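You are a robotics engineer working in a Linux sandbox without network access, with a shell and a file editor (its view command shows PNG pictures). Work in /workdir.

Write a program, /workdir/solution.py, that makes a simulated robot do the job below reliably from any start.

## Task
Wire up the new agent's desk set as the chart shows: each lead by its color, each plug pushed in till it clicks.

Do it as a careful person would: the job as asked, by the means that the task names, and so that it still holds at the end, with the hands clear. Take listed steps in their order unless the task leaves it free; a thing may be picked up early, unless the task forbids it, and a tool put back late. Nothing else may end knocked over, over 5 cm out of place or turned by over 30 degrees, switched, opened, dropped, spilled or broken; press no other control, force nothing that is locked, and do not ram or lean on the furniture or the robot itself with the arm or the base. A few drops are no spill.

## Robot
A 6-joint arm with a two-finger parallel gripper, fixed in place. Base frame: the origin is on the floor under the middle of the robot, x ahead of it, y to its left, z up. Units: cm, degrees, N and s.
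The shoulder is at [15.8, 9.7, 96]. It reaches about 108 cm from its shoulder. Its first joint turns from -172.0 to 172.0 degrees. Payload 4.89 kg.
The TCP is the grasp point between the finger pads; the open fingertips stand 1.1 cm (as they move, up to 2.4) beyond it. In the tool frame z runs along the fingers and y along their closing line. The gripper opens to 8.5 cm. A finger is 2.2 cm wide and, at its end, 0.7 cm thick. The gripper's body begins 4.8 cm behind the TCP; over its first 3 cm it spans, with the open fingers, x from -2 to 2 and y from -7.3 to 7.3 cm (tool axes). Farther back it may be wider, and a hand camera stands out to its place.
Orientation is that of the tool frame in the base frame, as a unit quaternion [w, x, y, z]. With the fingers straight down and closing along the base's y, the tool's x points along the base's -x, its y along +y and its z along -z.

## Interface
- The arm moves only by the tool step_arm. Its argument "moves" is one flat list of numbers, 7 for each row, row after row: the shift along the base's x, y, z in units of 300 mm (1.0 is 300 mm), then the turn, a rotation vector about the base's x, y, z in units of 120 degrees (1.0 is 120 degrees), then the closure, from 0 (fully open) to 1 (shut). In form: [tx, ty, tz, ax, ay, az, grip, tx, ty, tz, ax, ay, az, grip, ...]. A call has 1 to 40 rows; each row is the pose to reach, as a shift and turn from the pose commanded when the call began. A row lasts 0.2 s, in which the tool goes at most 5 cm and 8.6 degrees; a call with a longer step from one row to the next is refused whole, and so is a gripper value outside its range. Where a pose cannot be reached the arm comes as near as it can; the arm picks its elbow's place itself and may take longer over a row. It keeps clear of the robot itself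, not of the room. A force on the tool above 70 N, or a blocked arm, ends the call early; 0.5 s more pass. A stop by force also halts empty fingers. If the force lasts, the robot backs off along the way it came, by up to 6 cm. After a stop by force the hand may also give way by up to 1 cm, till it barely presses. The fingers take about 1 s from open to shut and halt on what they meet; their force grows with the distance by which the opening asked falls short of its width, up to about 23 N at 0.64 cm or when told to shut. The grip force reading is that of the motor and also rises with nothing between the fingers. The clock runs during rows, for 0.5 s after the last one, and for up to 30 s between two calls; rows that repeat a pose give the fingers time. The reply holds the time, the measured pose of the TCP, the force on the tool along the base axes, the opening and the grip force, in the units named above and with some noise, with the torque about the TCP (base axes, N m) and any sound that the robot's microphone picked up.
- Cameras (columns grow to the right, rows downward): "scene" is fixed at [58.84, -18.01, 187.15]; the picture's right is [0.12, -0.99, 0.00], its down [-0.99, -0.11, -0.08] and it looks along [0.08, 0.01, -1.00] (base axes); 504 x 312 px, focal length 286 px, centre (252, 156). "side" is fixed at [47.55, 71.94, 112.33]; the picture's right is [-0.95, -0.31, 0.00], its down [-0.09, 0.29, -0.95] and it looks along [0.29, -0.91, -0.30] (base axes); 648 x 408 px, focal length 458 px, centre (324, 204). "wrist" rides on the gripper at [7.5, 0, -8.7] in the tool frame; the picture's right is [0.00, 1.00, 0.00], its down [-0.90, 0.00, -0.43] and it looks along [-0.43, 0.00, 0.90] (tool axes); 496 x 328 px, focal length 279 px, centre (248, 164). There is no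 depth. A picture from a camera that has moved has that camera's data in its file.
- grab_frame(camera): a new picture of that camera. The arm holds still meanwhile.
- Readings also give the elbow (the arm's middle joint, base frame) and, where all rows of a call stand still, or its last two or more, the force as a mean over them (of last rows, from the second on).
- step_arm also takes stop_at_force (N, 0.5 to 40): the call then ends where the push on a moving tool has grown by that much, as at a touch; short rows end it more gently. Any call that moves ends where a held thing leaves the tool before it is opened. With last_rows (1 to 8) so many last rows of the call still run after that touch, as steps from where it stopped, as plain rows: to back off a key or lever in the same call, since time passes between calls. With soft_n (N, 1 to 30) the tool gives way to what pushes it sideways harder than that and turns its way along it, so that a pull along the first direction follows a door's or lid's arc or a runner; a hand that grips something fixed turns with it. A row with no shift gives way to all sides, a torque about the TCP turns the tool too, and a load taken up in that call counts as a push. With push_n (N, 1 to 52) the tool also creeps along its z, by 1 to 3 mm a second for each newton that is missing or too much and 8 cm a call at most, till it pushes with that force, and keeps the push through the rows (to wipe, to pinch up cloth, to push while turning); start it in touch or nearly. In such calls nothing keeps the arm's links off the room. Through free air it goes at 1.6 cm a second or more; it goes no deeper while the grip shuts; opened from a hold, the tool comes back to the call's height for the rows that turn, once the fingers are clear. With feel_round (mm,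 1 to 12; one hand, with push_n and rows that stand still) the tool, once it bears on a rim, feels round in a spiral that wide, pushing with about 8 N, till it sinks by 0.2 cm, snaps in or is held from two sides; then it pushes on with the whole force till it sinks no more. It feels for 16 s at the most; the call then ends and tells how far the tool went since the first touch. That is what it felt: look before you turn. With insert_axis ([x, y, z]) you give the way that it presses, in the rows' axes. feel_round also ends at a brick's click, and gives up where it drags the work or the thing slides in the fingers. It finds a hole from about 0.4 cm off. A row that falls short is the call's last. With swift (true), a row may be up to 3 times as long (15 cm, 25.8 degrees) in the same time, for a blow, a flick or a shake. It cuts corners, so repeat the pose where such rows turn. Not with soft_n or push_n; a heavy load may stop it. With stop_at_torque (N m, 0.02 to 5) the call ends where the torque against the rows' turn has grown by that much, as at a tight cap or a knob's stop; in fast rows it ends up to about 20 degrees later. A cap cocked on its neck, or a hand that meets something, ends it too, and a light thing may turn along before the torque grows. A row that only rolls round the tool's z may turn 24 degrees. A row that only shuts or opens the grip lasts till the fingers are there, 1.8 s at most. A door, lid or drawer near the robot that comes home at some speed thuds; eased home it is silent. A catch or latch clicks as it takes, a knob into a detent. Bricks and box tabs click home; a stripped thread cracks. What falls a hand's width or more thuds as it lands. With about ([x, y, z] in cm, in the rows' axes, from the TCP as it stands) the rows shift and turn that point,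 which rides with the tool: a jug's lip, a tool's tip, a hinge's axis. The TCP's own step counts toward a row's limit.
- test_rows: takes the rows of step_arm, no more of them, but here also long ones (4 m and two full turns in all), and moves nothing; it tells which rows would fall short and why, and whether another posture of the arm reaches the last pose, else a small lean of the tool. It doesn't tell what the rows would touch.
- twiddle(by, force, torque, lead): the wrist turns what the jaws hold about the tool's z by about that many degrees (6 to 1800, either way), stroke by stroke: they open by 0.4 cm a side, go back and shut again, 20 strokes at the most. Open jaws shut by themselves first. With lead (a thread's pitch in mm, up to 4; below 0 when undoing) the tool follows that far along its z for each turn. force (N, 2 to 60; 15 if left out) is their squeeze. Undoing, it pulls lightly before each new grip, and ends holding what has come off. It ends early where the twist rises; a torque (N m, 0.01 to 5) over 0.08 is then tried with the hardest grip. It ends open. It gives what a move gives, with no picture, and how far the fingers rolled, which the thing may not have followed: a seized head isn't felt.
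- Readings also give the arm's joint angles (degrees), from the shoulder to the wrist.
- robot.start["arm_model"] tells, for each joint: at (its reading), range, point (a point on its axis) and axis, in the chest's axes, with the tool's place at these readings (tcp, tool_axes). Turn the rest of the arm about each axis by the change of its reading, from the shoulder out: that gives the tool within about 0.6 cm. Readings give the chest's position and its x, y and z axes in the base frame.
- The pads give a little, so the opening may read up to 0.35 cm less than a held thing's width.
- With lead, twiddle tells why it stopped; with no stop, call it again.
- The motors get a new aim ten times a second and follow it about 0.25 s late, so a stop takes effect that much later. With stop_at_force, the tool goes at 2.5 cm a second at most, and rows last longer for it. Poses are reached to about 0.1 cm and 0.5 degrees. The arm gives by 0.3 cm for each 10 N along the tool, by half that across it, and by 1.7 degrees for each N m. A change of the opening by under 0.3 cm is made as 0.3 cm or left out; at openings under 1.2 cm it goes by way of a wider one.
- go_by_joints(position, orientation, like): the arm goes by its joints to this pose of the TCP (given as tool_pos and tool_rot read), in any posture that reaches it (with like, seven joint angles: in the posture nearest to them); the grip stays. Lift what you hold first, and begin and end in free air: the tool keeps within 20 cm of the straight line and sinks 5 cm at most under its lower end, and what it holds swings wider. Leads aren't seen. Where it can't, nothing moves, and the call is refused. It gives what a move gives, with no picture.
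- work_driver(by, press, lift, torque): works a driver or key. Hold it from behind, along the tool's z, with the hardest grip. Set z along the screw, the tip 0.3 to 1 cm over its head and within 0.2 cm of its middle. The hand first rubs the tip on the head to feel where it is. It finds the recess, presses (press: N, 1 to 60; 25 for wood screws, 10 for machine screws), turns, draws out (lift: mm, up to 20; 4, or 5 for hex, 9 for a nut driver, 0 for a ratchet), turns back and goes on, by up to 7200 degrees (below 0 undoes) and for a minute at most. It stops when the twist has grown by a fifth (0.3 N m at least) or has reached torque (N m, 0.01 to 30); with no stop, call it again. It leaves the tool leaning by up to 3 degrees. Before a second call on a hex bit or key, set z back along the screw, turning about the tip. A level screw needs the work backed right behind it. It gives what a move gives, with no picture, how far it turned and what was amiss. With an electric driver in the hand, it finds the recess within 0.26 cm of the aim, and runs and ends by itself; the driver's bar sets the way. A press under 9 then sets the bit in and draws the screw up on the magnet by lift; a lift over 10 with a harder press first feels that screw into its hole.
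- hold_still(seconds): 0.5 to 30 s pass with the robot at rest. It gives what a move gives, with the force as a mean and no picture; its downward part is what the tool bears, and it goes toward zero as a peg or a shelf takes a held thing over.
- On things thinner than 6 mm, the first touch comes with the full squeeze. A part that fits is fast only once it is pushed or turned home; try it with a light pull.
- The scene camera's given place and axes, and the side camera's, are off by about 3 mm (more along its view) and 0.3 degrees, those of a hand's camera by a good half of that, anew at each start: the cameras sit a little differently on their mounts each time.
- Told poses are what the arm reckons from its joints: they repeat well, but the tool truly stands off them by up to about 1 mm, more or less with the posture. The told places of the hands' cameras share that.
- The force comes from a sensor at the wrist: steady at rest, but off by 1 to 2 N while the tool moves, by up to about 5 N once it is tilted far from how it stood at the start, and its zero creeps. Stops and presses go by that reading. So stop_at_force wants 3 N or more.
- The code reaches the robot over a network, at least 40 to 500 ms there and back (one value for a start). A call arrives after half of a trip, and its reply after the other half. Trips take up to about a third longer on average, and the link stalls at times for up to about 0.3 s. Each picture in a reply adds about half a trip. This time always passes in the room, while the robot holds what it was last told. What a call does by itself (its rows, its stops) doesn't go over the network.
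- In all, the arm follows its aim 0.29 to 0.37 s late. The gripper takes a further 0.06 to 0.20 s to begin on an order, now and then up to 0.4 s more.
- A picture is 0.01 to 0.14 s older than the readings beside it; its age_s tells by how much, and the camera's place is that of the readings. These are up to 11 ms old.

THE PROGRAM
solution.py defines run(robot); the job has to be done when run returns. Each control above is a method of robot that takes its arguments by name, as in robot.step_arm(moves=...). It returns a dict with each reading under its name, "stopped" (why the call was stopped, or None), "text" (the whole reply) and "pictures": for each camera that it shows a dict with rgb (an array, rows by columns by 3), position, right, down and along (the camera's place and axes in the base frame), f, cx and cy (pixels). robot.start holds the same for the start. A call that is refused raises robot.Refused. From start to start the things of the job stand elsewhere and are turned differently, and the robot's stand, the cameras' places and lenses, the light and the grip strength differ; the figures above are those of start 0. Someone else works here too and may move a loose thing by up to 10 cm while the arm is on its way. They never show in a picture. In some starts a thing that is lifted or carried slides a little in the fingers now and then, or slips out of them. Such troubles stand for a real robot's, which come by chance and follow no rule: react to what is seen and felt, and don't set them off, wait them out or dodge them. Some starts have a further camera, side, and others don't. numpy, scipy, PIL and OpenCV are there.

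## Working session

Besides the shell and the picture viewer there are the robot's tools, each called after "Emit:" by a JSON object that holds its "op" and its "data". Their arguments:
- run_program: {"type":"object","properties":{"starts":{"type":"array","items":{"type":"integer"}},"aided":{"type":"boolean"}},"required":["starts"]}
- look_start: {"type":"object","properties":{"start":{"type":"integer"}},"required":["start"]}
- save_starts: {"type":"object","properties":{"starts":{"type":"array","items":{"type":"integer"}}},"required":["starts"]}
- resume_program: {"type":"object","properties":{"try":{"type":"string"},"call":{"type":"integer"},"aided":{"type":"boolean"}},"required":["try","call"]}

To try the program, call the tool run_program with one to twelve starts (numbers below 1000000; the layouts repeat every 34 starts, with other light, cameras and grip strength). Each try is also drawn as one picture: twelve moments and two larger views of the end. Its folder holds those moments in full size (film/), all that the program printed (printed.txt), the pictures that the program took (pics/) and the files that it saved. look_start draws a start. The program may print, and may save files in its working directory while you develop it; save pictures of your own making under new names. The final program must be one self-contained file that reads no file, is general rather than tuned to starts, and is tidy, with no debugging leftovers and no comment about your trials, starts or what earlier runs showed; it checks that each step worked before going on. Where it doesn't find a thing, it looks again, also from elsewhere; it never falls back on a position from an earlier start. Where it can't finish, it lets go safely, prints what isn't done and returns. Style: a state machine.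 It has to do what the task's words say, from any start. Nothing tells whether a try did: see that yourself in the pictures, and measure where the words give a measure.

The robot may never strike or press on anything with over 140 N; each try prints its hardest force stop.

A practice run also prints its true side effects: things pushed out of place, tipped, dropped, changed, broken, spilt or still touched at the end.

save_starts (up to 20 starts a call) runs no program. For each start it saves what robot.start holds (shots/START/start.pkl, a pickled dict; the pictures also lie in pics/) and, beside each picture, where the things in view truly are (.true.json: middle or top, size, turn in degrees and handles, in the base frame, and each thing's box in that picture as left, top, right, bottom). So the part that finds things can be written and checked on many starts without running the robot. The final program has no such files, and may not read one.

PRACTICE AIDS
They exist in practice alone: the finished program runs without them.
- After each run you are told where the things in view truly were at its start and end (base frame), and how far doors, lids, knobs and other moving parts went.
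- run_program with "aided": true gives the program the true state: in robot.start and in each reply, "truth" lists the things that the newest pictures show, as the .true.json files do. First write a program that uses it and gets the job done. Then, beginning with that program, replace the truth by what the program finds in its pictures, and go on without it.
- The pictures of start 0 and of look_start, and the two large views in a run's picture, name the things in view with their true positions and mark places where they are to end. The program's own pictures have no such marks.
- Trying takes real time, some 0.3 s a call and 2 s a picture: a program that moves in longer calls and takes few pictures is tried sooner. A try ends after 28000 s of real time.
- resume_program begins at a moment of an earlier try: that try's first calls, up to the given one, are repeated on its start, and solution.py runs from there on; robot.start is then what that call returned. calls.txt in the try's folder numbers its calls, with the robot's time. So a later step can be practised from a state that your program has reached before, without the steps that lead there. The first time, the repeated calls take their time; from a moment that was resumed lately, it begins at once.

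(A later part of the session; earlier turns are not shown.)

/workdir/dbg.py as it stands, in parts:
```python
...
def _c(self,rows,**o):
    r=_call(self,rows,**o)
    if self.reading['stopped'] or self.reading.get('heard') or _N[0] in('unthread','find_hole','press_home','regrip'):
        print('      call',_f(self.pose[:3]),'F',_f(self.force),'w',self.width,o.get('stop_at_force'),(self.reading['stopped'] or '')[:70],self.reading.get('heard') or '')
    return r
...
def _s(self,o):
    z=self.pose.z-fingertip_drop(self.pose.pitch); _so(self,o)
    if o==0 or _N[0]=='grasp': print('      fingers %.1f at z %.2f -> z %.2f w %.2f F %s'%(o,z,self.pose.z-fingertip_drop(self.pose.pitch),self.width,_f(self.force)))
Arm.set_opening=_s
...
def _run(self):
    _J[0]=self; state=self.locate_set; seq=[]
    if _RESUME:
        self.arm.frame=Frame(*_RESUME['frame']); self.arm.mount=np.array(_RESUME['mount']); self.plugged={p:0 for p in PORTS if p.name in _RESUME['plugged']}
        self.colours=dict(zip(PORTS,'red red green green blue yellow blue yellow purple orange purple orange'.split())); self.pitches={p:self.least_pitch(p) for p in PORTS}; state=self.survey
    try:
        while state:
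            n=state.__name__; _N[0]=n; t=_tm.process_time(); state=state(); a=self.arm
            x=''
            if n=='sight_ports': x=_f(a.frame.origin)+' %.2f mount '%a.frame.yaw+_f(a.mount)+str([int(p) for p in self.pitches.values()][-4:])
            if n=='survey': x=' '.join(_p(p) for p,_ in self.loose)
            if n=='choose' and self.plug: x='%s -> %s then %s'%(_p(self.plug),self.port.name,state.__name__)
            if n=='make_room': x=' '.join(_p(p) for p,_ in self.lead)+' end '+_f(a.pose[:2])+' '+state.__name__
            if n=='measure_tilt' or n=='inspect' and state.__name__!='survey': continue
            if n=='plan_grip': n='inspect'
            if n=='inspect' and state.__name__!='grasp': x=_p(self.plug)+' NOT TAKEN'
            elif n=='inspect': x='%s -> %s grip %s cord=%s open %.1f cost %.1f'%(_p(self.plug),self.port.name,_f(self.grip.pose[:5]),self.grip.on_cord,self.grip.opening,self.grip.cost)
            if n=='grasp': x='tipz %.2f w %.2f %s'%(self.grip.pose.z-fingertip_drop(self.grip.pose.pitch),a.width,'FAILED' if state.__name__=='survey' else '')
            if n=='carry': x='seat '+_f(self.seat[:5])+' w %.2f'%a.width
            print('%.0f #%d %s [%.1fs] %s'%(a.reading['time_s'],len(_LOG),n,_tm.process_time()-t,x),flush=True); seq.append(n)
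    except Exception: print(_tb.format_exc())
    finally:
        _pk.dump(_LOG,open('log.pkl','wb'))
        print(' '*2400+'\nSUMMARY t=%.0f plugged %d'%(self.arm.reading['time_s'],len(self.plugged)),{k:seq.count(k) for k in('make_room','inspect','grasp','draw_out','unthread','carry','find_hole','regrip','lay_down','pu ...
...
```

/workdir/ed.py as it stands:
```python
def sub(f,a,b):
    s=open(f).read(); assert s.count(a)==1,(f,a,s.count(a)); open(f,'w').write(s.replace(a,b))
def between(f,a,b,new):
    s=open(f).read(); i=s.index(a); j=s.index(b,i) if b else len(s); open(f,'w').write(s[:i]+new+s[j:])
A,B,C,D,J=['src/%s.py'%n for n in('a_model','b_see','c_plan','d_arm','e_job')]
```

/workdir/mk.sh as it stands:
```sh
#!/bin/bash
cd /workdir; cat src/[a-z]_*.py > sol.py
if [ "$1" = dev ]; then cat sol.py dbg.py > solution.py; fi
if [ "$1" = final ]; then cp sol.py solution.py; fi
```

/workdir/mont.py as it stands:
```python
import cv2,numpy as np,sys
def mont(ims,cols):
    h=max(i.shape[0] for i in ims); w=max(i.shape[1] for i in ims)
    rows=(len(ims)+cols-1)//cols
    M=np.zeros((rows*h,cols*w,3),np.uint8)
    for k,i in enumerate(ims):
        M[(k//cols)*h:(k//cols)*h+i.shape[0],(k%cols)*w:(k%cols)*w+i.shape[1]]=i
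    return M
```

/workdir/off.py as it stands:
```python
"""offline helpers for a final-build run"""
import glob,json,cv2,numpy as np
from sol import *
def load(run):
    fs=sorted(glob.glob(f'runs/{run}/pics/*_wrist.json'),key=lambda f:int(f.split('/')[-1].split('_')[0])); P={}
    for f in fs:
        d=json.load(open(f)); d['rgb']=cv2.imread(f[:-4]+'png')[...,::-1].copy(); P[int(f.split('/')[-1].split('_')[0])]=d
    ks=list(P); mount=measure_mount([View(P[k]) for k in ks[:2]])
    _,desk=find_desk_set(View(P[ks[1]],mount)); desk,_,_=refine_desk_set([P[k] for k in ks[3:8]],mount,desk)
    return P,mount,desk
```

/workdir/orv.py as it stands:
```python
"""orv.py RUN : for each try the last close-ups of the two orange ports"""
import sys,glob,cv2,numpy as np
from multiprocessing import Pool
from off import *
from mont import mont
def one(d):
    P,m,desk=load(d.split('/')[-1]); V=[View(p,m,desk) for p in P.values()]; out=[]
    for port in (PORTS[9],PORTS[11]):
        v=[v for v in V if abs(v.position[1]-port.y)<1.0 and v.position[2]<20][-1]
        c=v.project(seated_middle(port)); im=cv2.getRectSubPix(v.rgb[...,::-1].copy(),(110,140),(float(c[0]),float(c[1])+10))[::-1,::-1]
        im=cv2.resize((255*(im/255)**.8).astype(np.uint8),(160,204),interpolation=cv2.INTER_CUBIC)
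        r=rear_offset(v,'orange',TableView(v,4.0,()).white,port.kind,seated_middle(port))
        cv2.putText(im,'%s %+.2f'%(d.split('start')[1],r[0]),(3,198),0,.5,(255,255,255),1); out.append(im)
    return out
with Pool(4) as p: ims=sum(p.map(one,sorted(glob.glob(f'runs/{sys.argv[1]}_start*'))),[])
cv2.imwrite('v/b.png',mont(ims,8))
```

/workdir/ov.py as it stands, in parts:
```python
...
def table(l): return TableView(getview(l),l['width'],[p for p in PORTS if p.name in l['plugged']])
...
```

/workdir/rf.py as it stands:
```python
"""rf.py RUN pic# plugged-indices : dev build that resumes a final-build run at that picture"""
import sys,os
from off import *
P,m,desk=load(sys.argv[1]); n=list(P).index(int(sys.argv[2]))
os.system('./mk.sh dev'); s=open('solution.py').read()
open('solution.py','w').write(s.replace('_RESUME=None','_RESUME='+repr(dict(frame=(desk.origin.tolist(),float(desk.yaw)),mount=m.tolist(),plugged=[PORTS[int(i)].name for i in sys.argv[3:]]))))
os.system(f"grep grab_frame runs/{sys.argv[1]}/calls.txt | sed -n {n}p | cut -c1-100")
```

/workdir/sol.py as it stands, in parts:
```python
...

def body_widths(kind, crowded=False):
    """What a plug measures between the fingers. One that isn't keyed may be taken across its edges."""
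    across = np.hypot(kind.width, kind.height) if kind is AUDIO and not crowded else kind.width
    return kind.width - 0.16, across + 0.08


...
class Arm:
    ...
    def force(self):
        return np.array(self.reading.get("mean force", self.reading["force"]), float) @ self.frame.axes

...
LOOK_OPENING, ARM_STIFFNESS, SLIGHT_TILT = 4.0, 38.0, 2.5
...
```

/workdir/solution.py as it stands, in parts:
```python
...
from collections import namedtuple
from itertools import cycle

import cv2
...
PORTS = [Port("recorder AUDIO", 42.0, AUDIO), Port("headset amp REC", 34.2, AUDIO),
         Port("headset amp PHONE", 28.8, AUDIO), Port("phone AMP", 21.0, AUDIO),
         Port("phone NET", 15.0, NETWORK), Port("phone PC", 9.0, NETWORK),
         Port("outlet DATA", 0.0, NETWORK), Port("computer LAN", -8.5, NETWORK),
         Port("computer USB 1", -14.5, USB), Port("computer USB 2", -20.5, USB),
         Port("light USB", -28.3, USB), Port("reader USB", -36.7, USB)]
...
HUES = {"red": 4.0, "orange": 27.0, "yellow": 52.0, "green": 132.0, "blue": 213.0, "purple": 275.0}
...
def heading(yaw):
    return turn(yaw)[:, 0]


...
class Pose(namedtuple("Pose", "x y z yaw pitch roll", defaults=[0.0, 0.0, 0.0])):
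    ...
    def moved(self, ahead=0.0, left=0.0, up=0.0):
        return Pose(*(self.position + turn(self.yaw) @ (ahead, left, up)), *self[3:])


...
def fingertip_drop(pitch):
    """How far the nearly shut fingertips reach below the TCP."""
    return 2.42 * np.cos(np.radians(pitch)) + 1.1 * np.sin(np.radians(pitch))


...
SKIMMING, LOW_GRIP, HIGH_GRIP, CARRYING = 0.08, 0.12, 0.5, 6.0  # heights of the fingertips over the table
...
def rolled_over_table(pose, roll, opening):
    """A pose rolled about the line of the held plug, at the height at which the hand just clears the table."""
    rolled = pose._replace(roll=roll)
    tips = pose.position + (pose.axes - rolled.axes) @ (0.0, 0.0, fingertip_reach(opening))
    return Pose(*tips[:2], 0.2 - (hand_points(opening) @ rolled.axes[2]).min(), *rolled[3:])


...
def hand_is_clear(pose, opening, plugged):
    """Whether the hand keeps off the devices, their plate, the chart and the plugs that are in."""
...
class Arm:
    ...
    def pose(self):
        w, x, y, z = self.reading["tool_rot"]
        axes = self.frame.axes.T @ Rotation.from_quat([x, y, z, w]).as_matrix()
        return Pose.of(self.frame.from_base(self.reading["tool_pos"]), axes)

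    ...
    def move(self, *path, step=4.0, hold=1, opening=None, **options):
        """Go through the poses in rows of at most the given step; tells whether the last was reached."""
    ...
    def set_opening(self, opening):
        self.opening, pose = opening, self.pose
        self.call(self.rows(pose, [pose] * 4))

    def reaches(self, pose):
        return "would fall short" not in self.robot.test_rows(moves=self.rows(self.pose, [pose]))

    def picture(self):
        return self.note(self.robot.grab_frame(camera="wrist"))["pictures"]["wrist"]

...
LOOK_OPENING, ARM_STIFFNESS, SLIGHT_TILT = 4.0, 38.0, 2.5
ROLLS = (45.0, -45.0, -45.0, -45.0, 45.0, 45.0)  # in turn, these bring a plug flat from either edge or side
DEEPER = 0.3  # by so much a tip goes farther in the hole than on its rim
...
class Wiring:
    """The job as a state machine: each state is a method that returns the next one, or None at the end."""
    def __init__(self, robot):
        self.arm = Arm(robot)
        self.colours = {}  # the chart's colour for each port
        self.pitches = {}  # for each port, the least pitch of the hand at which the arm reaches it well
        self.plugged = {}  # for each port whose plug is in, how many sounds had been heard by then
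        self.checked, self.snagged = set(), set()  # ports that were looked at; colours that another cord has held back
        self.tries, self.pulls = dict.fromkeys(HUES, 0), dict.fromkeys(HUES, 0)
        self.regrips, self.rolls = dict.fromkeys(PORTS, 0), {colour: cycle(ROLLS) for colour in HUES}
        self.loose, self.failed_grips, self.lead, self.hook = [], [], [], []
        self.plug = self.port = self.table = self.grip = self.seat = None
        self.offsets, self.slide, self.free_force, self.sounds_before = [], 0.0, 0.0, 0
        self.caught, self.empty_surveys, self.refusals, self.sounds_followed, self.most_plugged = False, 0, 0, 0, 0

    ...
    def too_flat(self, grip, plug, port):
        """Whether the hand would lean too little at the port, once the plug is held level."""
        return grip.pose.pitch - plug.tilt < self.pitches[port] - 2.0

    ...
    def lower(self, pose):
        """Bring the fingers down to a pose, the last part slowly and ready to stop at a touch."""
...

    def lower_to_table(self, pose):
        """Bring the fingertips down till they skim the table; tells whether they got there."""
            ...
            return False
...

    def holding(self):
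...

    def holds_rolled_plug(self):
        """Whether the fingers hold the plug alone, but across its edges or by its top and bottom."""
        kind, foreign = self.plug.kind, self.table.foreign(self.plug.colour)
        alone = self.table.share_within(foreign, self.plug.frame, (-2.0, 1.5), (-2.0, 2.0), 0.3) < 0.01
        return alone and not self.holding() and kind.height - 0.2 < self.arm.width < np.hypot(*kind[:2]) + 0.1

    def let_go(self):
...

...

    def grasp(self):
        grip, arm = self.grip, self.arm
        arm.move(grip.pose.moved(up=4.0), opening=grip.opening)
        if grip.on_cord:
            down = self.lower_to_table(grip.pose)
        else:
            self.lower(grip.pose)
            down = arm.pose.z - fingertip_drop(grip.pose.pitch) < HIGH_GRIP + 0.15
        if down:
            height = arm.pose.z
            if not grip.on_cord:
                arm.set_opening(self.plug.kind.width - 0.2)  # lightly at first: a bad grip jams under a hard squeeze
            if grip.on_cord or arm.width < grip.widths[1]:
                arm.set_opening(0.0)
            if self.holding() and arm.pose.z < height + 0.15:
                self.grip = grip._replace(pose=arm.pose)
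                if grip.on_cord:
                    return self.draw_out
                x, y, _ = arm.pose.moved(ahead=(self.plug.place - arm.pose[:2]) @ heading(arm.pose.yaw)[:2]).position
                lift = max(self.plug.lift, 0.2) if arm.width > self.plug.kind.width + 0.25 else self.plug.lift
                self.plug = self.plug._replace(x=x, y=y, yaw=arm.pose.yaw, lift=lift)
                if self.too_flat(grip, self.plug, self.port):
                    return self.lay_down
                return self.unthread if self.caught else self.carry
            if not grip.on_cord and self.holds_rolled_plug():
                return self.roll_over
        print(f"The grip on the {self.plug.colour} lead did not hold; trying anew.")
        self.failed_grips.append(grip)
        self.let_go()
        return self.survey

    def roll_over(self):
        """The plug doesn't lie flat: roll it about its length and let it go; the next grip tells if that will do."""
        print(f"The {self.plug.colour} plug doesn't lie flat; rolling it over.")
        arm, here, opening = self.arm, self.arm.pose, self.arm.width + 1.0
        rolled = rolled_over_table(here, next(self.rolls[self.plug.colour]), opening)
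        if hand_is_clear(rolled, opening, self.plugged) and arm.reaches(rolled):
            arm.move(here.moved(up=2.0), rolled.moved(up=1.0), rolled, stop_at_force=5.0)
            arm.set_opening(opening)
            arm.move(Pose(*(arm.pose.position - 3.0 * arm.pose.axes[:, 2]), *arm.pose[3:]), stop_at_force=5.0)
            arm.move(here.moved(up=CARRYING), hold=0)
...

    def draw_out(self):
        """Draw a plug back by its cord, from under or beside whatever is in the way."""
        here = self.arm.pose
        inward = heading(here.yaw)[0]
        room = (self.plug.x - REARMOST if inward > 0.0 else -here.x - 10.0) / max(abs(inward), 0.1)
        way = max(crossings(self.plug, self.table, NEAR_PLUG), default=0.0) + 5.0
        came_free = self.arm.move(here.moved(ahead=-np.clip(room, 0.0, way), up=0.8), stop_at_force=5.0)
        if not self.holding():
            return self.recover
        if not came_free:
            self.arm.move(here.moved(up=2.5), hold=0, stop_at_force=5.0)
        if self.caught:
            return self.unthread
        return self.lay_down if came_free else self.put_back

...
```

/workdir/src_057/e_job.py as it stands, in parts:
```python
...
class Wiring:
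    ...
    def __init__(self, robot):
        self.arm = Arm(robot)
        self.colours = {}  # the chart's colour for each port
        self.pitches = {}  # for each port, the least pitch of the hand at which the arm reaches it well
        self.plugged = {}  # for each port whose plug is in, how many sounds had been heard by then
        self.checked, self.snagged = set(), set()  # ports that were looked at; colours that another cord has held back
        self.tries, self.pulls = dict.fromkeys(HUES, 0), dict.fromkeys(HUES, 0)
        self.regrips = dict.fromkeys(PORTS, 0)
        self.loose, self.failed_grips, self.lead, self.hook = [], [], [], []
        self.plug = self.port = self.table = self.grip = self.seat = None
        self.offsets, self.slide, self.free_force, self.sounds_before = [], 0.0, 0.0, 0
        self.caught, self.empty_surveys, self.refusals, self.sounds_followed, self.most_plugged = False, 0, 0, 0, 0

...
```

Emit:
{"op": "resume_program", "data": {"try": "058_start454805", "call": 945}}

```text
start 454805: the program ran to its end; ended at 2611 s after 688 calls; force stops 0; side effects: none; picture: runs/059_start454805/film.png
truly, at the start (base frame, cm): red lead middle [61.6, 1.3, 74.4]; red plug middle [73.7, 3.8, 74.5], turned -92.0 degrees; red plug middle [71.9, -2.0, 74.5], turned -91.0 degrees; green lead middle [50.8, 8.8, 74.3]; green plug middle [62.4, 8.7, 74.5], turned -105.0 degrees; green plug middle [60.8, 3.0, 74.6], turned -108.0 degrees; blue lead middle [62.0, -19.8, 74.3]; blue plug middle [73.3, -22.5, 74.6], turned -119.0 degrees; blue plug middle [70.4, -27.8, 74.6], turned -119.0 degrees; yellow lead middle [57.1, -4.9, 74.4]; yellow plug middle [67.8, -5.8, 74.7], turned -115.0 degrees; yellow plug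 middle [67.3, -11.7, 74.6], turned -112.0 degrees; purple lead middle [60.6, -57.0, 74.3]; purple plug middle [68.1, -48.4, 74.5], turned -56.0 degrees; purple plug middle [71.4, -53.3, 74.5], turned -56.0 degrees; orange lead middle [54.8, -42.5, 74.3]
truly, at the end (base frame, cm): red lead middle [64.5, 17.4, 75.6]; red plug middle [75.3, 21.5, 77.3], turned -90.0 degrees; red plug middle [75.3, 13.7, 77.3], turned -90.0 degrees; green lead middle [64.3, 4.5, 75.7]; green plug middle [75.3, 8.3, 77.3], turned -90.0 degrees; green plug middle [75.3, 0.5, 77.3], turned -90.0 degrees; blue lead middle [64.8, -12.7, 75.6]; blue plug middle [75.3, -5.5, 77.3], turned -89.0 degrees; blue plug middle [75.3, -20.5, 77.3], turned -90.0 degrees; yellow lead middle [58.7, -31.2, 75.4]; yellow plug middle [53.5, -21.8, 75.0], turned -54.0 degrees; yellow plug middle [75.3, -29.0, 77.3], turned -90.0 degrees; purple lead middle [64.6, -41.9, 75.8]; purple plug middle [75.1, -35.0, 77.3], turned -90.0 degrees; purple plug middle [75.1, -48.8, 77.3], turned -90.0 degrees; orange lead middle [64.8, -49.1, 75.9]
                                                                                                                                                                                                                                                                                                                                                                                                                                                                                                                                                                                                                                                                                                                                                                                                                                                                                                                                                                                                                                                                                                                                                                                                                                                                                                                              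                                                                                                                                                                                                                                                                                                                                                                                                                                                                                                                                                                                                                                                                                                                                                                                                                                                                                                                                                                                                                                                                                                                                               
SUMMARY t=2611 plugged 11 {'inspect': 28, 'grasp': 28, 'draw_out': 7, 'regrip': 1, 'lay_down': 7, 'roll_over': 21} []
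```

```bash
cd /workdir && grep -v "TILT\|survey\|choose\|rear" runs/059_start454805/printed.txt | cut -c1-150 | head -60; grep TILT runs/059_start454805/printed.txt | cut -c1-45 | tr '\n' ' '; cat pv.py
```

```text
1623 #5 inspect [0.1s] yel(-21.3 2.2 28 f0.89) -> phone PC grip (-24.94 0.30 2.60 27.50 6.00) cord=True open 1.6 cost 4.4
      call (-24.96 0.28 2.51) F (0.40 0.70 -0.30) w 1.6 4.0 stopped in row 6: the force on the tool changed by as much as was aske 
      fingers 0.0 at z 0.08 -> z 0.08 w 0.24 F (0.53 0.50 -0.22)
1633 #5 grasp [0.0s] tipz 0.08 w 0.24 
1635 #5 draw_out [0.0s] 
1650 #5 lay_down [0.5s] 
1661 #8 inspect [0.1s] yel(-21.3 2.0 26 f0.89) -> phone PC grip (-25.04 0.12 2.60 26.44 6.00) cord=True open 1.6 cost 4.4
      call (-25.00 0.06 2.52) F (1.60 -0.20 0.60) w 1.6 4.0 stopped in row 7: the force on the tool changed by as much as was aske 
      fingers 0.0 at z 0.08 -> z 0.08 w 0.24 F (1.08 0.28 -0.29)
1670 #8 grasp [0.0s] tipz 0.08 w 0.24 
1672 #8 draw_out [0.0s] 
1687 #8 lay_down [0.5s] 
1698 #11 inspect [0.1s] yel(-21.1 1.8 26 f0.88) -> phone PC grip (-24.85 -0.06 2.60 26.00 6.00) cord=True open 1.6 cost 4.4
      call (-24.83 -0.10 2.50) F (0.80 0.60 0.00) w 1.56 4.0 stopped in row 8: the force on the tool changed by as much as was aske 
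      fingers 0.0 at z 0.09 -> z 0.09 w 0.24 F (1.15 0.62 -0.73)
1708 #11 grasp [0.0s] tipz 0.09 w 0.24 
1710 #11 draw_out [0.0s] 
1725 #11 lay_down [0.5s] 
1736 #14 inspect [0.1s] yel(-21.2 1.5 24 f0.88) -> phone PC grip (-22.26 0.99 2.76 24.38 18.00) cord=False open 2.7 cost 0.2
      fingers 1.3 at z 0.12 -> z 0.14 w 1.96 F (1.58 1.04 0.86)
1745 #14 grasp [0.0s] tipz 0.12 w 1.96 
The yellow plug doesn't lie flat; rolling it over.
1755 #14 roll_over [0.0s] 
1766 #17 inspect [0.1s] yel(-21.4 1.7 31 f0.88) -> phone PC grip (-22.09 1.25 3.14 31.47 18.00) cord=False open 2.7 cost 4.8
      fingers 1.3 at z 0.52 -> z 0.52 w 2.00 F (1.38 0.85 0.84)
1776 #17 grasp [0.0s] tipz 0.50 w 2.00 
The yellow plug doesn't lie flat; rolling it over.
1786 #17 roll_over [0.0s] 
1800 #21 inspect [0.1s] yel(-21.8 0.5 28 f0.88) -> phone PC grip (-22.76 -0.04 3.16 28.31 25.00) cord=False open 2.7 cost 5.2
      fingers 1.3 at z 0.49 -> z 0.52 w 2.00 F (1.81 0.57 0.85)
1809 #21 grasp [0.0s] tipz 0.50 w 2.00 
The yellow plug doesn't lie flat; rolling it over.
1820 #21 roll_over [0.0s] 
1831 #24 inspect [0.1s] yel(-21.2 0.1 28 f0.88) -> phone PC grip (-21.93 -0.25 3.14 27.75 18.00) cord=False open 2.7 cost 4.8
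      fingers 1.3 at z 0.52 -> z 0.50 w 2.00 F (1.24 0.81 0.42)
1840 #24 grasp [0.0s] tipz 0.50 w 2.00 
The yellow plug doesn't lie flat; rolling it over.
1850 #24 roll_over [0.0s] 
1864 #28 inspect [0.1s] yel(-21.3 -0.5 24 f0.87) -> phone PC grip (-22.26 -0.96 3.16 24.45 25.00) cord=False open 2.7 cost 5.1
      fingers 1.3 at z 0.56 -> z 0.57 w 2.00 F (1.55 1.07 1.12)
1873 #28 grasp [0.0s] tipz 0.50 w 2.00 
The yellow plug doesn't lie flat; rolling it over.
      call (-21.60 -2.36 3.69) F (2.30 -3.00 -1.90) w 2.0 5.0 stopped in row 10: the force on the tool changed by as much as was ask 
1883 #28 roll_over [0.0s] 
1895 #31 inspect [0.1s] yel(-21.3 0.1 30 f0.89) -> phone PC grip (-22.04 -0.31 3.14 29.83 18.00) cord=False open 2.7 cost 4.8
      fingers 1.3 at z 0.45 -> z 0.44 w 2.00 F (1.42 0.78 -0.28)
1903 #31 grasp [0.0s] tipz 0.50 w 2.00 
The yellow plug doesn't lie flat; rolling it over.
1914 #31 roll_over [0.0s] 
1925 #34 inspect [0.1s] yel(-21.5 0.5 35 f0.89) -> phone PC grip (-22.20 0.06 2.76 34.57 18.00) cord=False open 2.7 cost 0.0
      fingers 1.3 at z 0.12 -> z 0.12 w 1.96 F (1.91 0.54 0.37)
1934 #34 grasp [0.0s] tipz 0.12 w 1.96 
The yellow plug doesn't lie flat; rolling it over.
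      call (-21.34 -1.23 3.73) F (2.40 -2.30 -3.00) w 1.96 5.0 stopped in row 10: the force on the tool changed by as much as was ask 
1945 #34 roll_over [0.0s] 
1956 #37 inspect [0.1s] yel(-21.8 0.8 35 f0.89) -> phone PC grip (-22.45 0.37 2.76 34.77 18.00) cord=False open 2.7 cost 0.0
      fingers 1.3 at z 0.07 -> z 0.10 w 2.00 F (2.29 0.38 0.47)
1965 #37 grasp [0.0s] tipz 0.12 w 2.00 
The yellow plug doesn't lie flat; rolling it over.
1976 #37 roll_over [0.0s] 
      TILT 1.6 lift 0.34 (-21.49 2.10) ['yel(       TILT -0.6 lift 0.37 (-21.58 1.86) ['yel       TILT 1.8 lift 0.36 (-21.38 1.65) ['yel(       TILT -0.6 lift 0.34 (-21.41 1.38) ['yel       TILT 1.5 lift 0.38 (-21.61 1.55) ['yel(       TILT 3.5 lift 0.45 (-21.84 0.45) ['yel(       TILT -5.6 lift 0.20 (-21.66 0.53) ['yel       TILT 1.3 lift 0.39 (-21.45 0.01) ['yel(       TILT 2.7 lift 0.37 (-21.31 -0.53) ['yel       TILT -6.0 lift 0.22 (-21.20 -0.48) ['ye       TILT 0.8 lift 0.36 (-21.55 -0.02) ['yel       TILT 0.2 lift 0.31 (-21.70 0.41) ['yel(       TILT -1.0 lift 0.26 (-21.92 0.74) ['yel       TILT 3.3 lift 0.42 (-21.79 0.56) ['yel(       TILT -6.8 lift 0.18 (-21.62 0.65) ['yel       TILT 1.9 lift 0.42 (-21.61 0.21) ['yel(       TILT 6.1 lift 0.45 (-21.26 -0.73) ['yel       TILT -6.0 lift 0.19 (-21.07 -0.66) ['ye       TILT 1.2 lift 0.33 (-21.39 -0.19) ['yel       TILT 3.4 lift 0.46 (-21.41 -1.03) ['yel       TILT -6.7 lift 0.17 (-21.20 -0.96) ['ye       TILT 3.7 lift 0.40 (-20.96 -0.92) ['yel       TILT -6.5 lift 0.18 (-20.80 -0.88) ['ye       TILT 3.3 lift 0.42 (-21.23 -0.75) ['yel       TILT -6.2 lift 0.20 (-21.07 -0.69) ['ye       TILT 0.8 lift 0.32 (-20.85 -0.97) ['yel       TILT 2.3 lift 0.46 (-21.01 -0.53) ['yel       TILT 0.2 lift 0.33 (-22.04 -0.29) ['yel       TILT 4.0 lift 0.45 (-21.88 -0.58) ['yel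       TILT -7.7 lift 0.12 (-21.65 -0.47) ['ye       TILT 6.6 lift 0.48 (-21.67 -0.97) ['yel       TILT -8.0 lift 0.13 (-21.43 -0.85) ['ye       TILT 5.4 lift 0.47 (-21.85 -2.05) ['yel       TILT -6.5 lift 0.16 (-21.64 -1.95) ['ye       TILT -0.4 lift 0.33 (-22.03 -1.20) ['ye       TILT -2.4 lift 0.28 (-22.64 -0.87) ['ye       TILT -0.2 lift 0.37 (-23.83 -1.02) ['ye       TILT 0.9 lift 0.37 (-23.51 -1.30) ['yel import sys,pickle,cv2,numpy as np
from mont import mont
L=pickle.load(open(f'runs/{sys.argv[1]}/log.pkl','rb')); ims=[]
for k in map(int,sys.argv[2:]):
    l=L[k-1]; im=l['pic']['rgb'][::-1,::-1,::-1].copy(); im=(255*(im/255)**.8).astype(np.uint8)
    cv2.putText(im,'#%d %s t%.0f'%(k,l['tag'],l['t']),(3,320),0,.5,(255,255,255),1); ims.append(im)
cv2.imwrite('v/a.png',mont(ims,3 if len(ims)>4 else 2))
```

```bash
cd /workdir && cat > e_tmp.py <<'E'
from ed import *
between(J,'    def grasp(self):','    def draw_out(self):','''    def grasp(self):
        grip, arm = self.grip, self.arm
        arm.move(grip.pose.moved(up=4.0), opening=grip.opening)
        if grip.on_cord:
            down = self.lower_to_table(grip.pose)
        else:
            self.lower(grip.pose)
            down = arm.pose.z - fingertip_drop(grip.pose.pitch) < HIGH_GRIP + 0.15
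        self.rolls = list(ROLLS)
        return self.squeeze if down else self.give_up_grip

    def squeeze(self):
        """Shut the fingers, and tell from their opening what they hold."""
        grip, arm, height = self.grip, self.arm, self.arm.pose.z
        if not grip.on_cord:
            arm.set_opening(self.plug.kind.width - 0.2)  # lightly at first: a bad grip jams under a hard squeeze
        if grip.on_cord or arm.width < grip.widths[1]:
            arm.set_opening(0.0)
        if not self.holding():
            return self.roll_flat if self.rolls and self.holds_rolled_plug() else self.give_up_grip
        if arm.pose.z > height + 0.15:
            return self.give_up_grip
        self.grip = grip._replace(pose=arm.pose)
        if grip.on_cord:
            return self.draw_out
        x, y, _ = arm.pose.moved(ahead=(self.plug.place - arm.pose[:2]) @ heading(arm.pose.yaw)[:2]).position
        lift = max(self.plug.lift, 0.2) if arm.width > self.plug.kind.width + 0.25 else self.plug.lift
        self.plug = self.plug._replace(x=x, y=y, yaw=arm.pose.yaw, lift=lift)
        if self.too_flat(grip, self.plug, self.port):
            return self.lay_down
        return self.unthread if self.caught else self.carry

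    def roll_flat(self):
        """A twisted cord rolls its plug: take that anew with the hand rolled alike, and press it flat on the table."""
        print(f"The {self.plug.colour} plug doesn't lie flat; taking it aslant.")
        arm, opening = self.arm, self.arm.width + 0.5
        flat = self.grip.pose._replace(z=LOW_GRIP + fingertip_drop(self.grip.pose.pitch))
        rolled = rolled_over_table(flat, self.rolls.pop(0), opening)
        if hand_is_clear(rolled, opening, self.plugged) and arm.reaches(rolled):
            if arm.move(flat.moved(up=2.0), rolled.moved(up=1.0), rolled, stop_at_force=10.0):
                arm.set_opening(opening)
                arm.set_opening(self.plug.kind.width - 0.3)
            arm.move(rolled.moved(up=1.0), flat.moved(up=2.0), stop_at_force=10.0)
            for _ in range(4):
                if arm.pose.z > flat.z + 0.06:
                    arm.move(flat, step=0.2, stop_at_force=25.0)
            self.plug = self.plug._replace(lift=0.0, tilt=0.0)
        return self.squeeze

    def give_up_grip(self):
        print(f"The grip on the {self.plug.colour} lead did not hold; trying anew.")
        self.failed_grips.append(self.grip)
        self.let_go()
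        return self.survey

''')
sub(J,'''self.regrips, self.rolls = dict.fromkeys(PORTS, 0), {colour: cycle(ROLLS) for colour in HUES}''','''self.regrips = dict.fromkeys(PORTS, 0)''')
sub(J,'''        self.loose, self.failed_grips, self.lead, self.hook = [], [], [], []''','''        self.loose, self.failed_grips, self.lead, self.hook, self.rolls = [], [], [], [], []''')
sub(J,'''ROLLS = (45.0, -45.0, -45.0, -45.0, 45.0, 45.0)  # in turn, these bring a plug flat from either edge or side''','''ROLLS = (35.0, -35.0, 48.0, -48.0)''')
sub(A,'from itertools import cycle\n','')
sub(C,'0.2 - (hand_points','0.05 - (hand_points')
sub(J,'''        return alone and not self.holding() and kind.height - 0.2 < self.arm.width < np.hypot(*kind[:2]) + 0.1''','''        thickness_fits = kind.height - 0.2 < self.arm.width < np.hypot(kind.width, kind.height) + 0.1
        return alone and thickness_fits and not self.grip.on_cord''')
s=open('dbg.py').read()
s=s.replace("_N[0] in('unthread',","_N[0] in('roll_flat','unthread',").replace("_N[0]=='grasp'","_N[0] in ('squeeze','roll_flat')").replace("roll_over","roll_flat").replace("if n=='grasp': x=","if n=='squeeze': x=").replace("'FAILED' if state.__name__=='survey' else ''","state.__name__")
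open('dbg.py','w').write(s)
E
python e_tmp.py; rm e_tmp.py; python rf.py 058_start454805 1008 0 1 2 3 4 6 7 8 9 10 11
cat > quick.py <<'E'

MOST_TRIES=3
def check_ports(self): return self.report
Wiring.check_ports=check_ports
_cg=cord_grips
def cord_grips(*a): return []
_rf=Wiring.roll_flat
def roll_flat(self):
    r=_rf(self); self.arm.picture(); return r
Wiring.roll_flat=roll_flat
E
cat quick.py >> solution.py
```

```text
946 1601.1 s grab_frame
```

Emit:
{"op": "resume_program", "data": {"try": "058_start454805", "call": 945}}

```text
start 454805: the program ran to its end; ended at 1697 s after 62 calls; force stops 0; side effects: none; picture: runs/060_start454805/film.png
truly, at the start (base frame, cm): red lead middle [61.6, 1.3, 74.4]; red plug middle [73.7, 3.8, 74.5], turned -92.0 degrees; red plug middle [71.9, -2.0, 74.5], turned -91.0 degrees; green lead middle [50.8, 8.8, 74.3]; green plug middle [62.4, 8.7, 74.5], turned -105.0 degrees; green plug middle [60.8, 3.0, 74.6], turned -108.0 degrees; blue lead middle [62.0, -19.8, 74.3]; blue plug middle [73.3, -22.5, 74.6], turned -119.0 degrees; blue plug middle [70.4, -27.8, 74.6], turned -119.0 degrees; yellow lead middle [57.1, -4.9, 74.4]; yellow plug middle [67.8, -5.8, 74.7], turned -115.0 degrees; yellow plug middle [67.3, -11.7, 74.6], turned -112.0 degrees; purple lead middle [60.6, -57.0, 74.3]; purple plug middle [68.1, -48.4, 74.5], turned -56.0 degrees; purple plug middle [71.4, -53.3, 74.5], turned -56.0 degrees; orange lead middle [54.8, -42.5, 74.3]
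truly, at the end (base frame, cm): red lead middle [64.5, 17.4, 75.6]; red plug middle [75.3, 21.5, 77.3], turned -90.0 degrees; red plug middle [75.3, 13.7, 77.3], turned -90.0 degrees; green lead middle [64.3, 4.5, 75.7]; green plug middle [75.3, 8.3, 77.3], turned -90.0 degrees; green plug middle [75.3, 0.5, 77.3], turned -90.0 degrees; blue lead middle [64.7, -12.4, 75.6]; blue plug middle [75.3, -5.5, 77.3], turned -89.0 degrees; blue plug middle [75.2, -20.4, 77.3], turned -93.0 degrees; yellow lead middle [65.3, -20.7, 75.9]; yellow plug middle [75.3, -11.5, 77.3], turned -90.0 degrees; yellow plug middle [75.3, -29.0, 77.3], turned -90.0 degrees; purple lead middle [64.6, -41.9, 75.8]; purple plug middle [75.1, -35.0, 77.3], turned -90.0 degrees; purple plug middle [75.1, -48.8, 77.3], turned -90.0 degrees; orange lead middle [64.8, -49.1, 75.9]
                                                                                                                                                                                                                                                                                                                                                                                                                                                                                                                                                                                                                                                                                                                                                                                                                                                                                                                                                                                                                                                                                                                                                                                                                                                                                                                                                                                                                                                                                                                                                                                             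                                                                                                                                                                                                                                                                                                                                                                                                                                                                                                                                                                                                                                                                                                                                                                                                                                                                                                  
SUMMARY t=1697 plugged 12 {'inspect': 1, 'grasp': 1, 'carry': 1, 'find_hole': 1, 'roll_flat': 2} []
```

```bash
cd /workdir && grep -v "TILT\|survey\|choose" runs/060_start454805/printed.txt | cut -c1-150 | head -60; python pv.py 060_start454805 5 6 7 8
```

```text
1624 #5 inspect [0.0s] yel(-21.3 2.2 27 f0.89) -> phone PC grip (-22.34 1.66 2.76 27.38 18.00) cord=False open 2.7 cost 0.2
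1630 #5 grasp [0.0s] 
      fingers 1.3 at z 0.15 -> z 0.15 w 1.96 F (1.59 1.20 0.33)
1632 #5 squeeze [0.0s] tipz 0.12 w 1.96 roll_flat
The yellow plug doesn't lie flat; taking it aslant.
      call (-21.73 0.51 3.32) F (2.10 -2.70 -1.00) w 1.96 10.0  
      call (-21.73 0.51 3.33) F (2.02 -2.69 -1.13) w 2.44 None  
      fingers 2.5 at z 0.68 -> z 0.69 w 2.44 F (2.02 -2.69 -1.13)
      call (-21.73 0.51 3.33) F (1.93 -2.64 -0.98) w 1.32 None  
      fingers 1.2 at z 0.69 -> z 0.69 w 1.32 F (1.93 -2.64 -0.98)
      call (-22.34 1.65 4.73) F (1.00 0.50 -0.10) w 1.32 10.0  
      call (-22.35 1.65 2.90) F (0.80 1.10 4.60) w 1.28 25.0  
      call (-22.33 1.63 2.73) F (0.60 1.80 5.00) w 1.28 25.0  
1647 #6 roll_flat [0.0s] 
      fingers 1.3 at z 0.09 -> z -0.01 w 1.96 F (1.19 1.05 1.23)
1650 #6 squeeze [0.0s] tipz 0.12 w 1.96 roll_flat
The yellow plug doesn't lie flat; taking it aslant.
      call (-22.96 2.84 3.35) F (1.51 3.40 0.70) w 1.96 10.0  
      call (-22.97 2.84 3.35) F (1.55 3.42 0.81) w 2.4 None  
      fingers 2.5 at z 0.71 -> z 0.71 w 2.40 F (1.55 3.42 0.81)
      call (-22.97 2.84 3.35) F (1.58 3.35 0.91) w 1.52 None  
      fingers 1.2 at z 0.71 -> z 0.71 w 1.52 F (1.58 3.35 0.91)
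      call (-22.30 1.69 4.73) F (1.40 1.20 -0.70) w 1.52 10.0  
      call (-22.33 1.64 3.29) F (-0.59 3.50 13.90) w 1.52 25.0  
      call (-22.29 1.60 2.79) F (-0.30 3.00 15.00) w 1.48 25.0  
1665 #7 roll_flat [0.0s] 
      fingers 1.3 at z 0.15 -> z -0.02 w 1.48 F (1.35 0.81 11.33)
      fingers 0.0 at z -0.02 -> z -0.01 w 1.48 F (0.49 2.00 10.67)
1669 #7 squeeze [0.0s] tipz -0.01 w 1.48 carry
      rear y=9.1 0.16 -0.04 fit 0.94
1682 #8 carry [0.2s] seat (-2.70 9.05 5.33 0.00 18.05) w 1.48
      call (-4.51 9.00 5.32) F (1.10 2.00 -0.80) w 1.48 8.0  
      call (-4.55 9.08 5.31) F (1.20 1.10 -0.50) w 1.48 8.0  
      call (-3.29 9.03 5.28) F (-3.27 -0.79 -1.27) w 1.48 13.0  
1689 #8 find_hole [0.0s] 
      call (-2.62 9.01 5.29) F (-10.33 1.15 0.14) w 1.48 14.527198048700441  snap
      call (-2.63 9.02 5.27) F (-6.80 0.61 0.80) w 1.48 None  
1693 #8 press_home [0.0s] 
1697 #8 release [0.0s] 
1697 #8 check_ports [0.0s] 
All twelve plugs have clicked home.
1697 #8 report [0.0s] 
                                                                                                                                                      
SUMMARY t=1697 plugged 12 {'inspect': 1, 'grasp': 1, 'carry': 1, 'find_hole': 1, 'roll_flat': 2} []
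```

View /workdir/v/a.png

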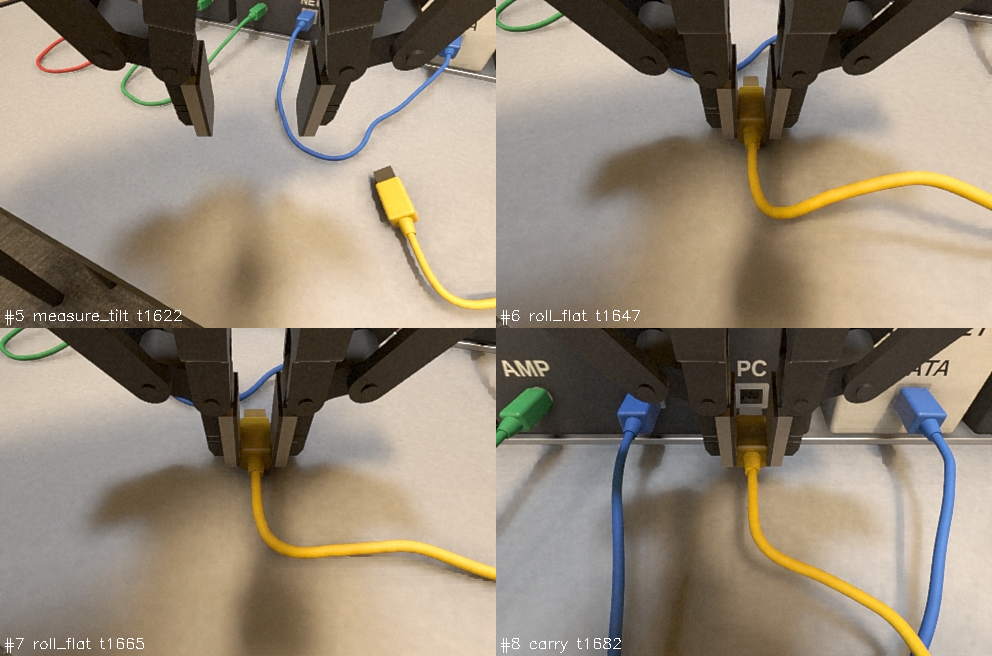

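```bash
cd /workdir && cat > e_tmp.py <<'E'
from ed import *
between(J,'    def roll_flat(self):','    def give_up_grip(self):','''    def roll_flat(self):
        """A twisted cord rolls its plug: take that anew with the hand rolled alike, and press it flat on the table."""
        print(f"The {self.plug.colour} plug doesn't lie flat; taking it aslant.")
        arm, opening = self.arm, diagonal(self.plug.kind) + 0.5
        flat = self.grip.pose._replace(z=LOW_GRIP + fingertip_drop(self.grip.pose.pitch))
        rolled = rolled_over_table(flat, self.rolls.pop(0), opening)
        if not hand_is_clear(rolled, opening, self.plugged) or not arm.reaches(rolled):
            return self.squeeze
        if arm.move(flat.moved(up=2.0), rolled.moved(up=1.0), rolled, stop_at_force=10.0):
            arm.set_opening(opening)
            arm.set_opening(self.plug.kind.width - 0.3)
        arm.move(arm.pose.moved(up=1.0), flat.moved(up=2.0), stop_at_force=10.0)
        unloaded = arm.force[2]
        for _ in range(3):
            if arm.pose.z > flat.z + 0.06:
                arm.move(flat, step=0.2, stop_at_force=20.0)
        arm.move(arm.pose.moved(up=max(arm.force[2] - unloaded, 0.0) / ARM_STIFFNESS))
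        self.plug = self.plug._replace(lift=0.0, tilt=0.0)
        return self.squeeze

''')
sub(J,'''        if not grip.on_cord:
            arm.set_opening(self.plug.kind.width - 0.2)  # lightly''','''        if not grip.on_cord and arm.opening > self.plug.kind.width:
            arm.set_opening(self.plug.kind.width - 0.2)  # lightly''')
sub(J,'''        thickness_fits = kind.height - 0.2 < self.arm.width < np.hypot(kind.width, kind.height) + 0.1
        return alone and thickness_fits and not self.grip.on_cord''','''        return alone and not self.grip.on_cord and kind.height - 0.2 < self.arm.width < diagonal(kind) + 0.1''')
sub(C,'''def body_widths(kind, crowded=False):''','''def diagonal(kind):
    return np.hypot(kind.width, kind.height)


def body_widths(kind, crowded=False):''')
sub(C,'across = np.hypot(kind.width, kind.height) if','across = diagonal(kind) if')
sub(J,'''ROLLS = (35.0, -35.0, 48.0, -48.0)''','''ROLLS = (35.0, -35.0, 48.0, -48.0)  # the rolls of the hand to try on a plug that doesn't lie flat''')
E
python e_tmp.py; rm e_tmp.py; python rf.py 058_start454805 1008 0 1 2 3 4 6 7 8 9 10 11
cat > quick.py <<'E'

MOST_TRIES=8
def check_ports(self): return self.report
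Wiring.check_ports=check_ports
E
cat quick.py >> solution.py; awk 'length>120' sol.py
```

```text
946 1601.1 s grab_frame
```

Emit:
{"op": "resume_program", "data": {"try": "058_start454805", "call": 945}}

```text
start 454805: the program ran to its end; ended at 1817 s after 133 calls; force stops 0; side effects: none; picture: runs/061_start454805/film.png
truly, at the start (base frame, cm): red lead middle [61.6, 1.3, 74.4]; red plug middle [73.7, 3.8, 74.5], turned -92.0 degrees; red plug middle [71.9, -2.0, 74.5], turned -91.0 degrees; green lead middle [50.8, 8.8, 74.3]; green plug middle [62.4, 8.7, 74.5], turned -105.0 degrees; green plug middle [60.8, 3.0, 74.6], turned -108.0 degrees; blue lead middle [62.0, -19.8, 74.3]; blue plug middle [73.3, -22.5, 74.6], turned -119.0 degrees; blue plug middle [70.4, -27.8, 74.6], turned -119.0 degrees; yellow lead middle [57.1, -4.9, 74.4]; yellow plug middle [67.8, -5.8, 74.7], turned -115.0 degrees; yellow plug middle [67.3, -11.7, 74.6], turned -112.0 degrees; purple lead middle [60.6, -57.0, 74.3]; purple plug middle [68.1, -48.4, 74.5], turned -56.0 degrees; purple plug middle [71.4, -53.3, 74.5], turned -56.0 degrees; orange lead middle [54.8, -42.5, 74.3]
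truly, at the end (base frame, cm): red lead middle [64.5, 17.4, 75.6]; red plug middle [75.3, 21.5, 77.3], turned -90.0 degrees; red plug middle [75.3, 13.7, 77.3], turned -90.0 degrees; green lead middle [64.3, 4.5, 75.7]; green plug middle [75.3, 8.3, 77.3], turned -90.0 degrees; green plug middle [75.3, 0.5, 77.3], turned -90.0 degrees; blue lead middle [64.7, -12.4, 75.6]; blue plug middle [75.3, -5.5, 77.3], turned -89.0 degrees; blue plug middle [75.2, -20.4, 77.3], turned -93.0 degrees; yellow lead middle [65.3, -20.7, 75.9]; yellow plug middle [75.3, -11.5, 77.3], turned -90.0 degrees; yellow plug middle [75.3, -29.0, 77.3], turned -90.0 degrees; purple lead middle [64.6, -41.9, 75.8]; purple plug middle [75.1, -35.0, 77.3], turned -90.0 degrees; purple plug middle [75.1, -48.8, 77.3], turned -90.0 degrees; orange lead middle [64.8, -49.1, 75.9]
                                                                                                                                                                                                                                                                                                                                                                                                                                                                                                                                                                                                                                                                                                                                                                                                                                                                                                                                                                                                                                                                                                                                                                                                                                                                                                                                                                                                                                                                                                                                                                                             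                                                                                                                                                                                                                                                                                                                                                                                                                                                                                                                                                                                                                                                                                                                                                                                                                                                                    
SUMMARY t=1817 plugged 12 {'inspect': 4, 'grasp': 4, 'draw_out': 3, 'carry': 1, 'find_hole': 1, 'lay_down': 3, 'roll_flat': 2} []
```

```bash
cd /workdir && grep -v "TILT\|survey\|choose" runs/061_start454805/printed.txt | cut -c1-130 | tail -n +19 | head -44; ./mk.sh final; cp -r src src_062; cp solution.py final_062.py; awk 'length>120' solution.py; grep -nE "_LOG|pickle|open\(|truth" solution.py; python -m pyflakes solution.py 2>&1 | head; python orv.py 058
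```

```text
1712 #12 squeeze [0.0s] tipz 0.07 w 0.24 draw_out
1714 #12 draw_out [0.0s] 
1728 #12 lay_down [0.6s] 
1739 #15 inspect [0.1s] yel(-21.3 2.4 26 f0.89) -> phone PC grip (-22.73 1.71 2.76 25.65 18.00) cord=False open 2.7 cost 0.4
1746 #15 grasp [0.0s] 
      fingers 1.3 at z 0.15 -> z 0.15 w 1.96 F (1.59 0.75 0.25)
1748 #15 squeeze [0.0s] tipz 0.12 w 1.96 roll_flat
The yellow plug doesn't lie flat; taking it aslant.
      call (-22.16 0.51 3.33) F (2.20 -2.30 -2.00) w 1.96 10.0  
      call (-22.16 0.52 3.34) F (2.13 -2.29 -1.82) w 2.52 None  
      fingers 2.5 at z 0.69 -> z 0.70 w 2.52 F (2.13 -2.29 -1.82)
      call (-22.16 0.52 3.34) F (2.13 -2.27 -1.74) w 1.32 None stopped in row 4: the held thing left the tool; the commanded pose 
      fingers 1.2 at z 0.70 -> z 0.70 w 1.32 F (2.13 -2.27 -1.74)
      call (-22.69 1.70 4.77) F (1.00 0.80 0.30) w 1.32 10.0  
      call (-22.73 1.66 2.87) F (1.20 1.20 5.00) w 1.28 20.0  
      call (-22.74 1.67 2.85) F (2.20 0.10 5.40) w 1.32 20.0  
      call (-22.74 1.70 2.75) F (2.20 -0.20 5.10) w 1.28 20.0  
      call (-22.75 1.73 2.74) F (2.20 -0.20 2.90) w 1.28 None  
1766 #15 roll_flat [0.0s] 
      fingers 0.0 at z 0.10 -> z 0.10 w 1.28 F (1.41 0.87 3.34)
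1769 #15 squeeze [0.0s] tipz 0.12 w 1.28 roll_flat
The yellow plug doesn't lie flat; taking it aslant.
      call (-23.37 2.91 3.28) F (1.81 3.60 0.60) w 1.28 10.0  
      call (-23.37 2.91 3.28) F (1.80 3.72 0.82) w 2.48 None  
      fingers 2.5 at z 0.64 -> z 0.64 w 2.48 F (1.80 3.72 0.82)
      call (-23.37 2.91 3.29) F (1.83 3.70 0.94) w 1.48 None  
      fingers 1.2 at z 0.64 -> z 0.65 w 1.48 F (1.83 3.70 0.94)
      call (-22.68 1.74 4.73) F (2.00 1.60 -0.30) w 1.48 10.0  
      call (-22.68 1.67 3.23) F (1.20 1.50 12.50) w 1.52 20.0  
      call (-22.71 1.65 2.93) F (2.70 2.10 15.30) w 1.48 20.0  
      call (-22.72 1.67 2.75) F (1.90 -0.50 15.70) w 1.52 20.0  
      call (-22.73 1.71 2.76) F (2.40 -1.10 5.50) w 1.48 None  
1786 #15 roll_flat [0.0s] 
      fingers 0.0 at z 0.12 -> z 0.12 w 1.48 F (1.72 -0.30 5.60)
1788 #15 squeeze [0.0s] tipz 0.12 w 1.48 carry
      rear y=9.1 0.08 0.04 fit 0.93
1802 #16 carry [0.3s] seat (-3.05 9.02 5.46 0.00 17.86) w 1.48
      call (-4.84 8.98 5.56) F (1.20 1.20 0.60) w 1.48 8.0  
      call (-4.81 9.10 5.44) F (1.70 1.60 0.10) w 1.48 8.0  
      call (-4.85 8.97 5.46) F (1.40 1.30 -0.20) w 1.48 8.0  
      call (-3.59 8.95 5.38) F (-2.29 1.31 0.05) w 1.48 13.0  
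1810 #16 find_hole [0.0s] 
      call (-2.94 8.97 5.41) F (-7.14 2.40 0.35) w 1.48 15.31001892053264  snap
      call (-2.94 8.97 5.41) F (-3.60 1.81 -0.10) w 1.48 None  
python3.13: No module named pyflakes
```

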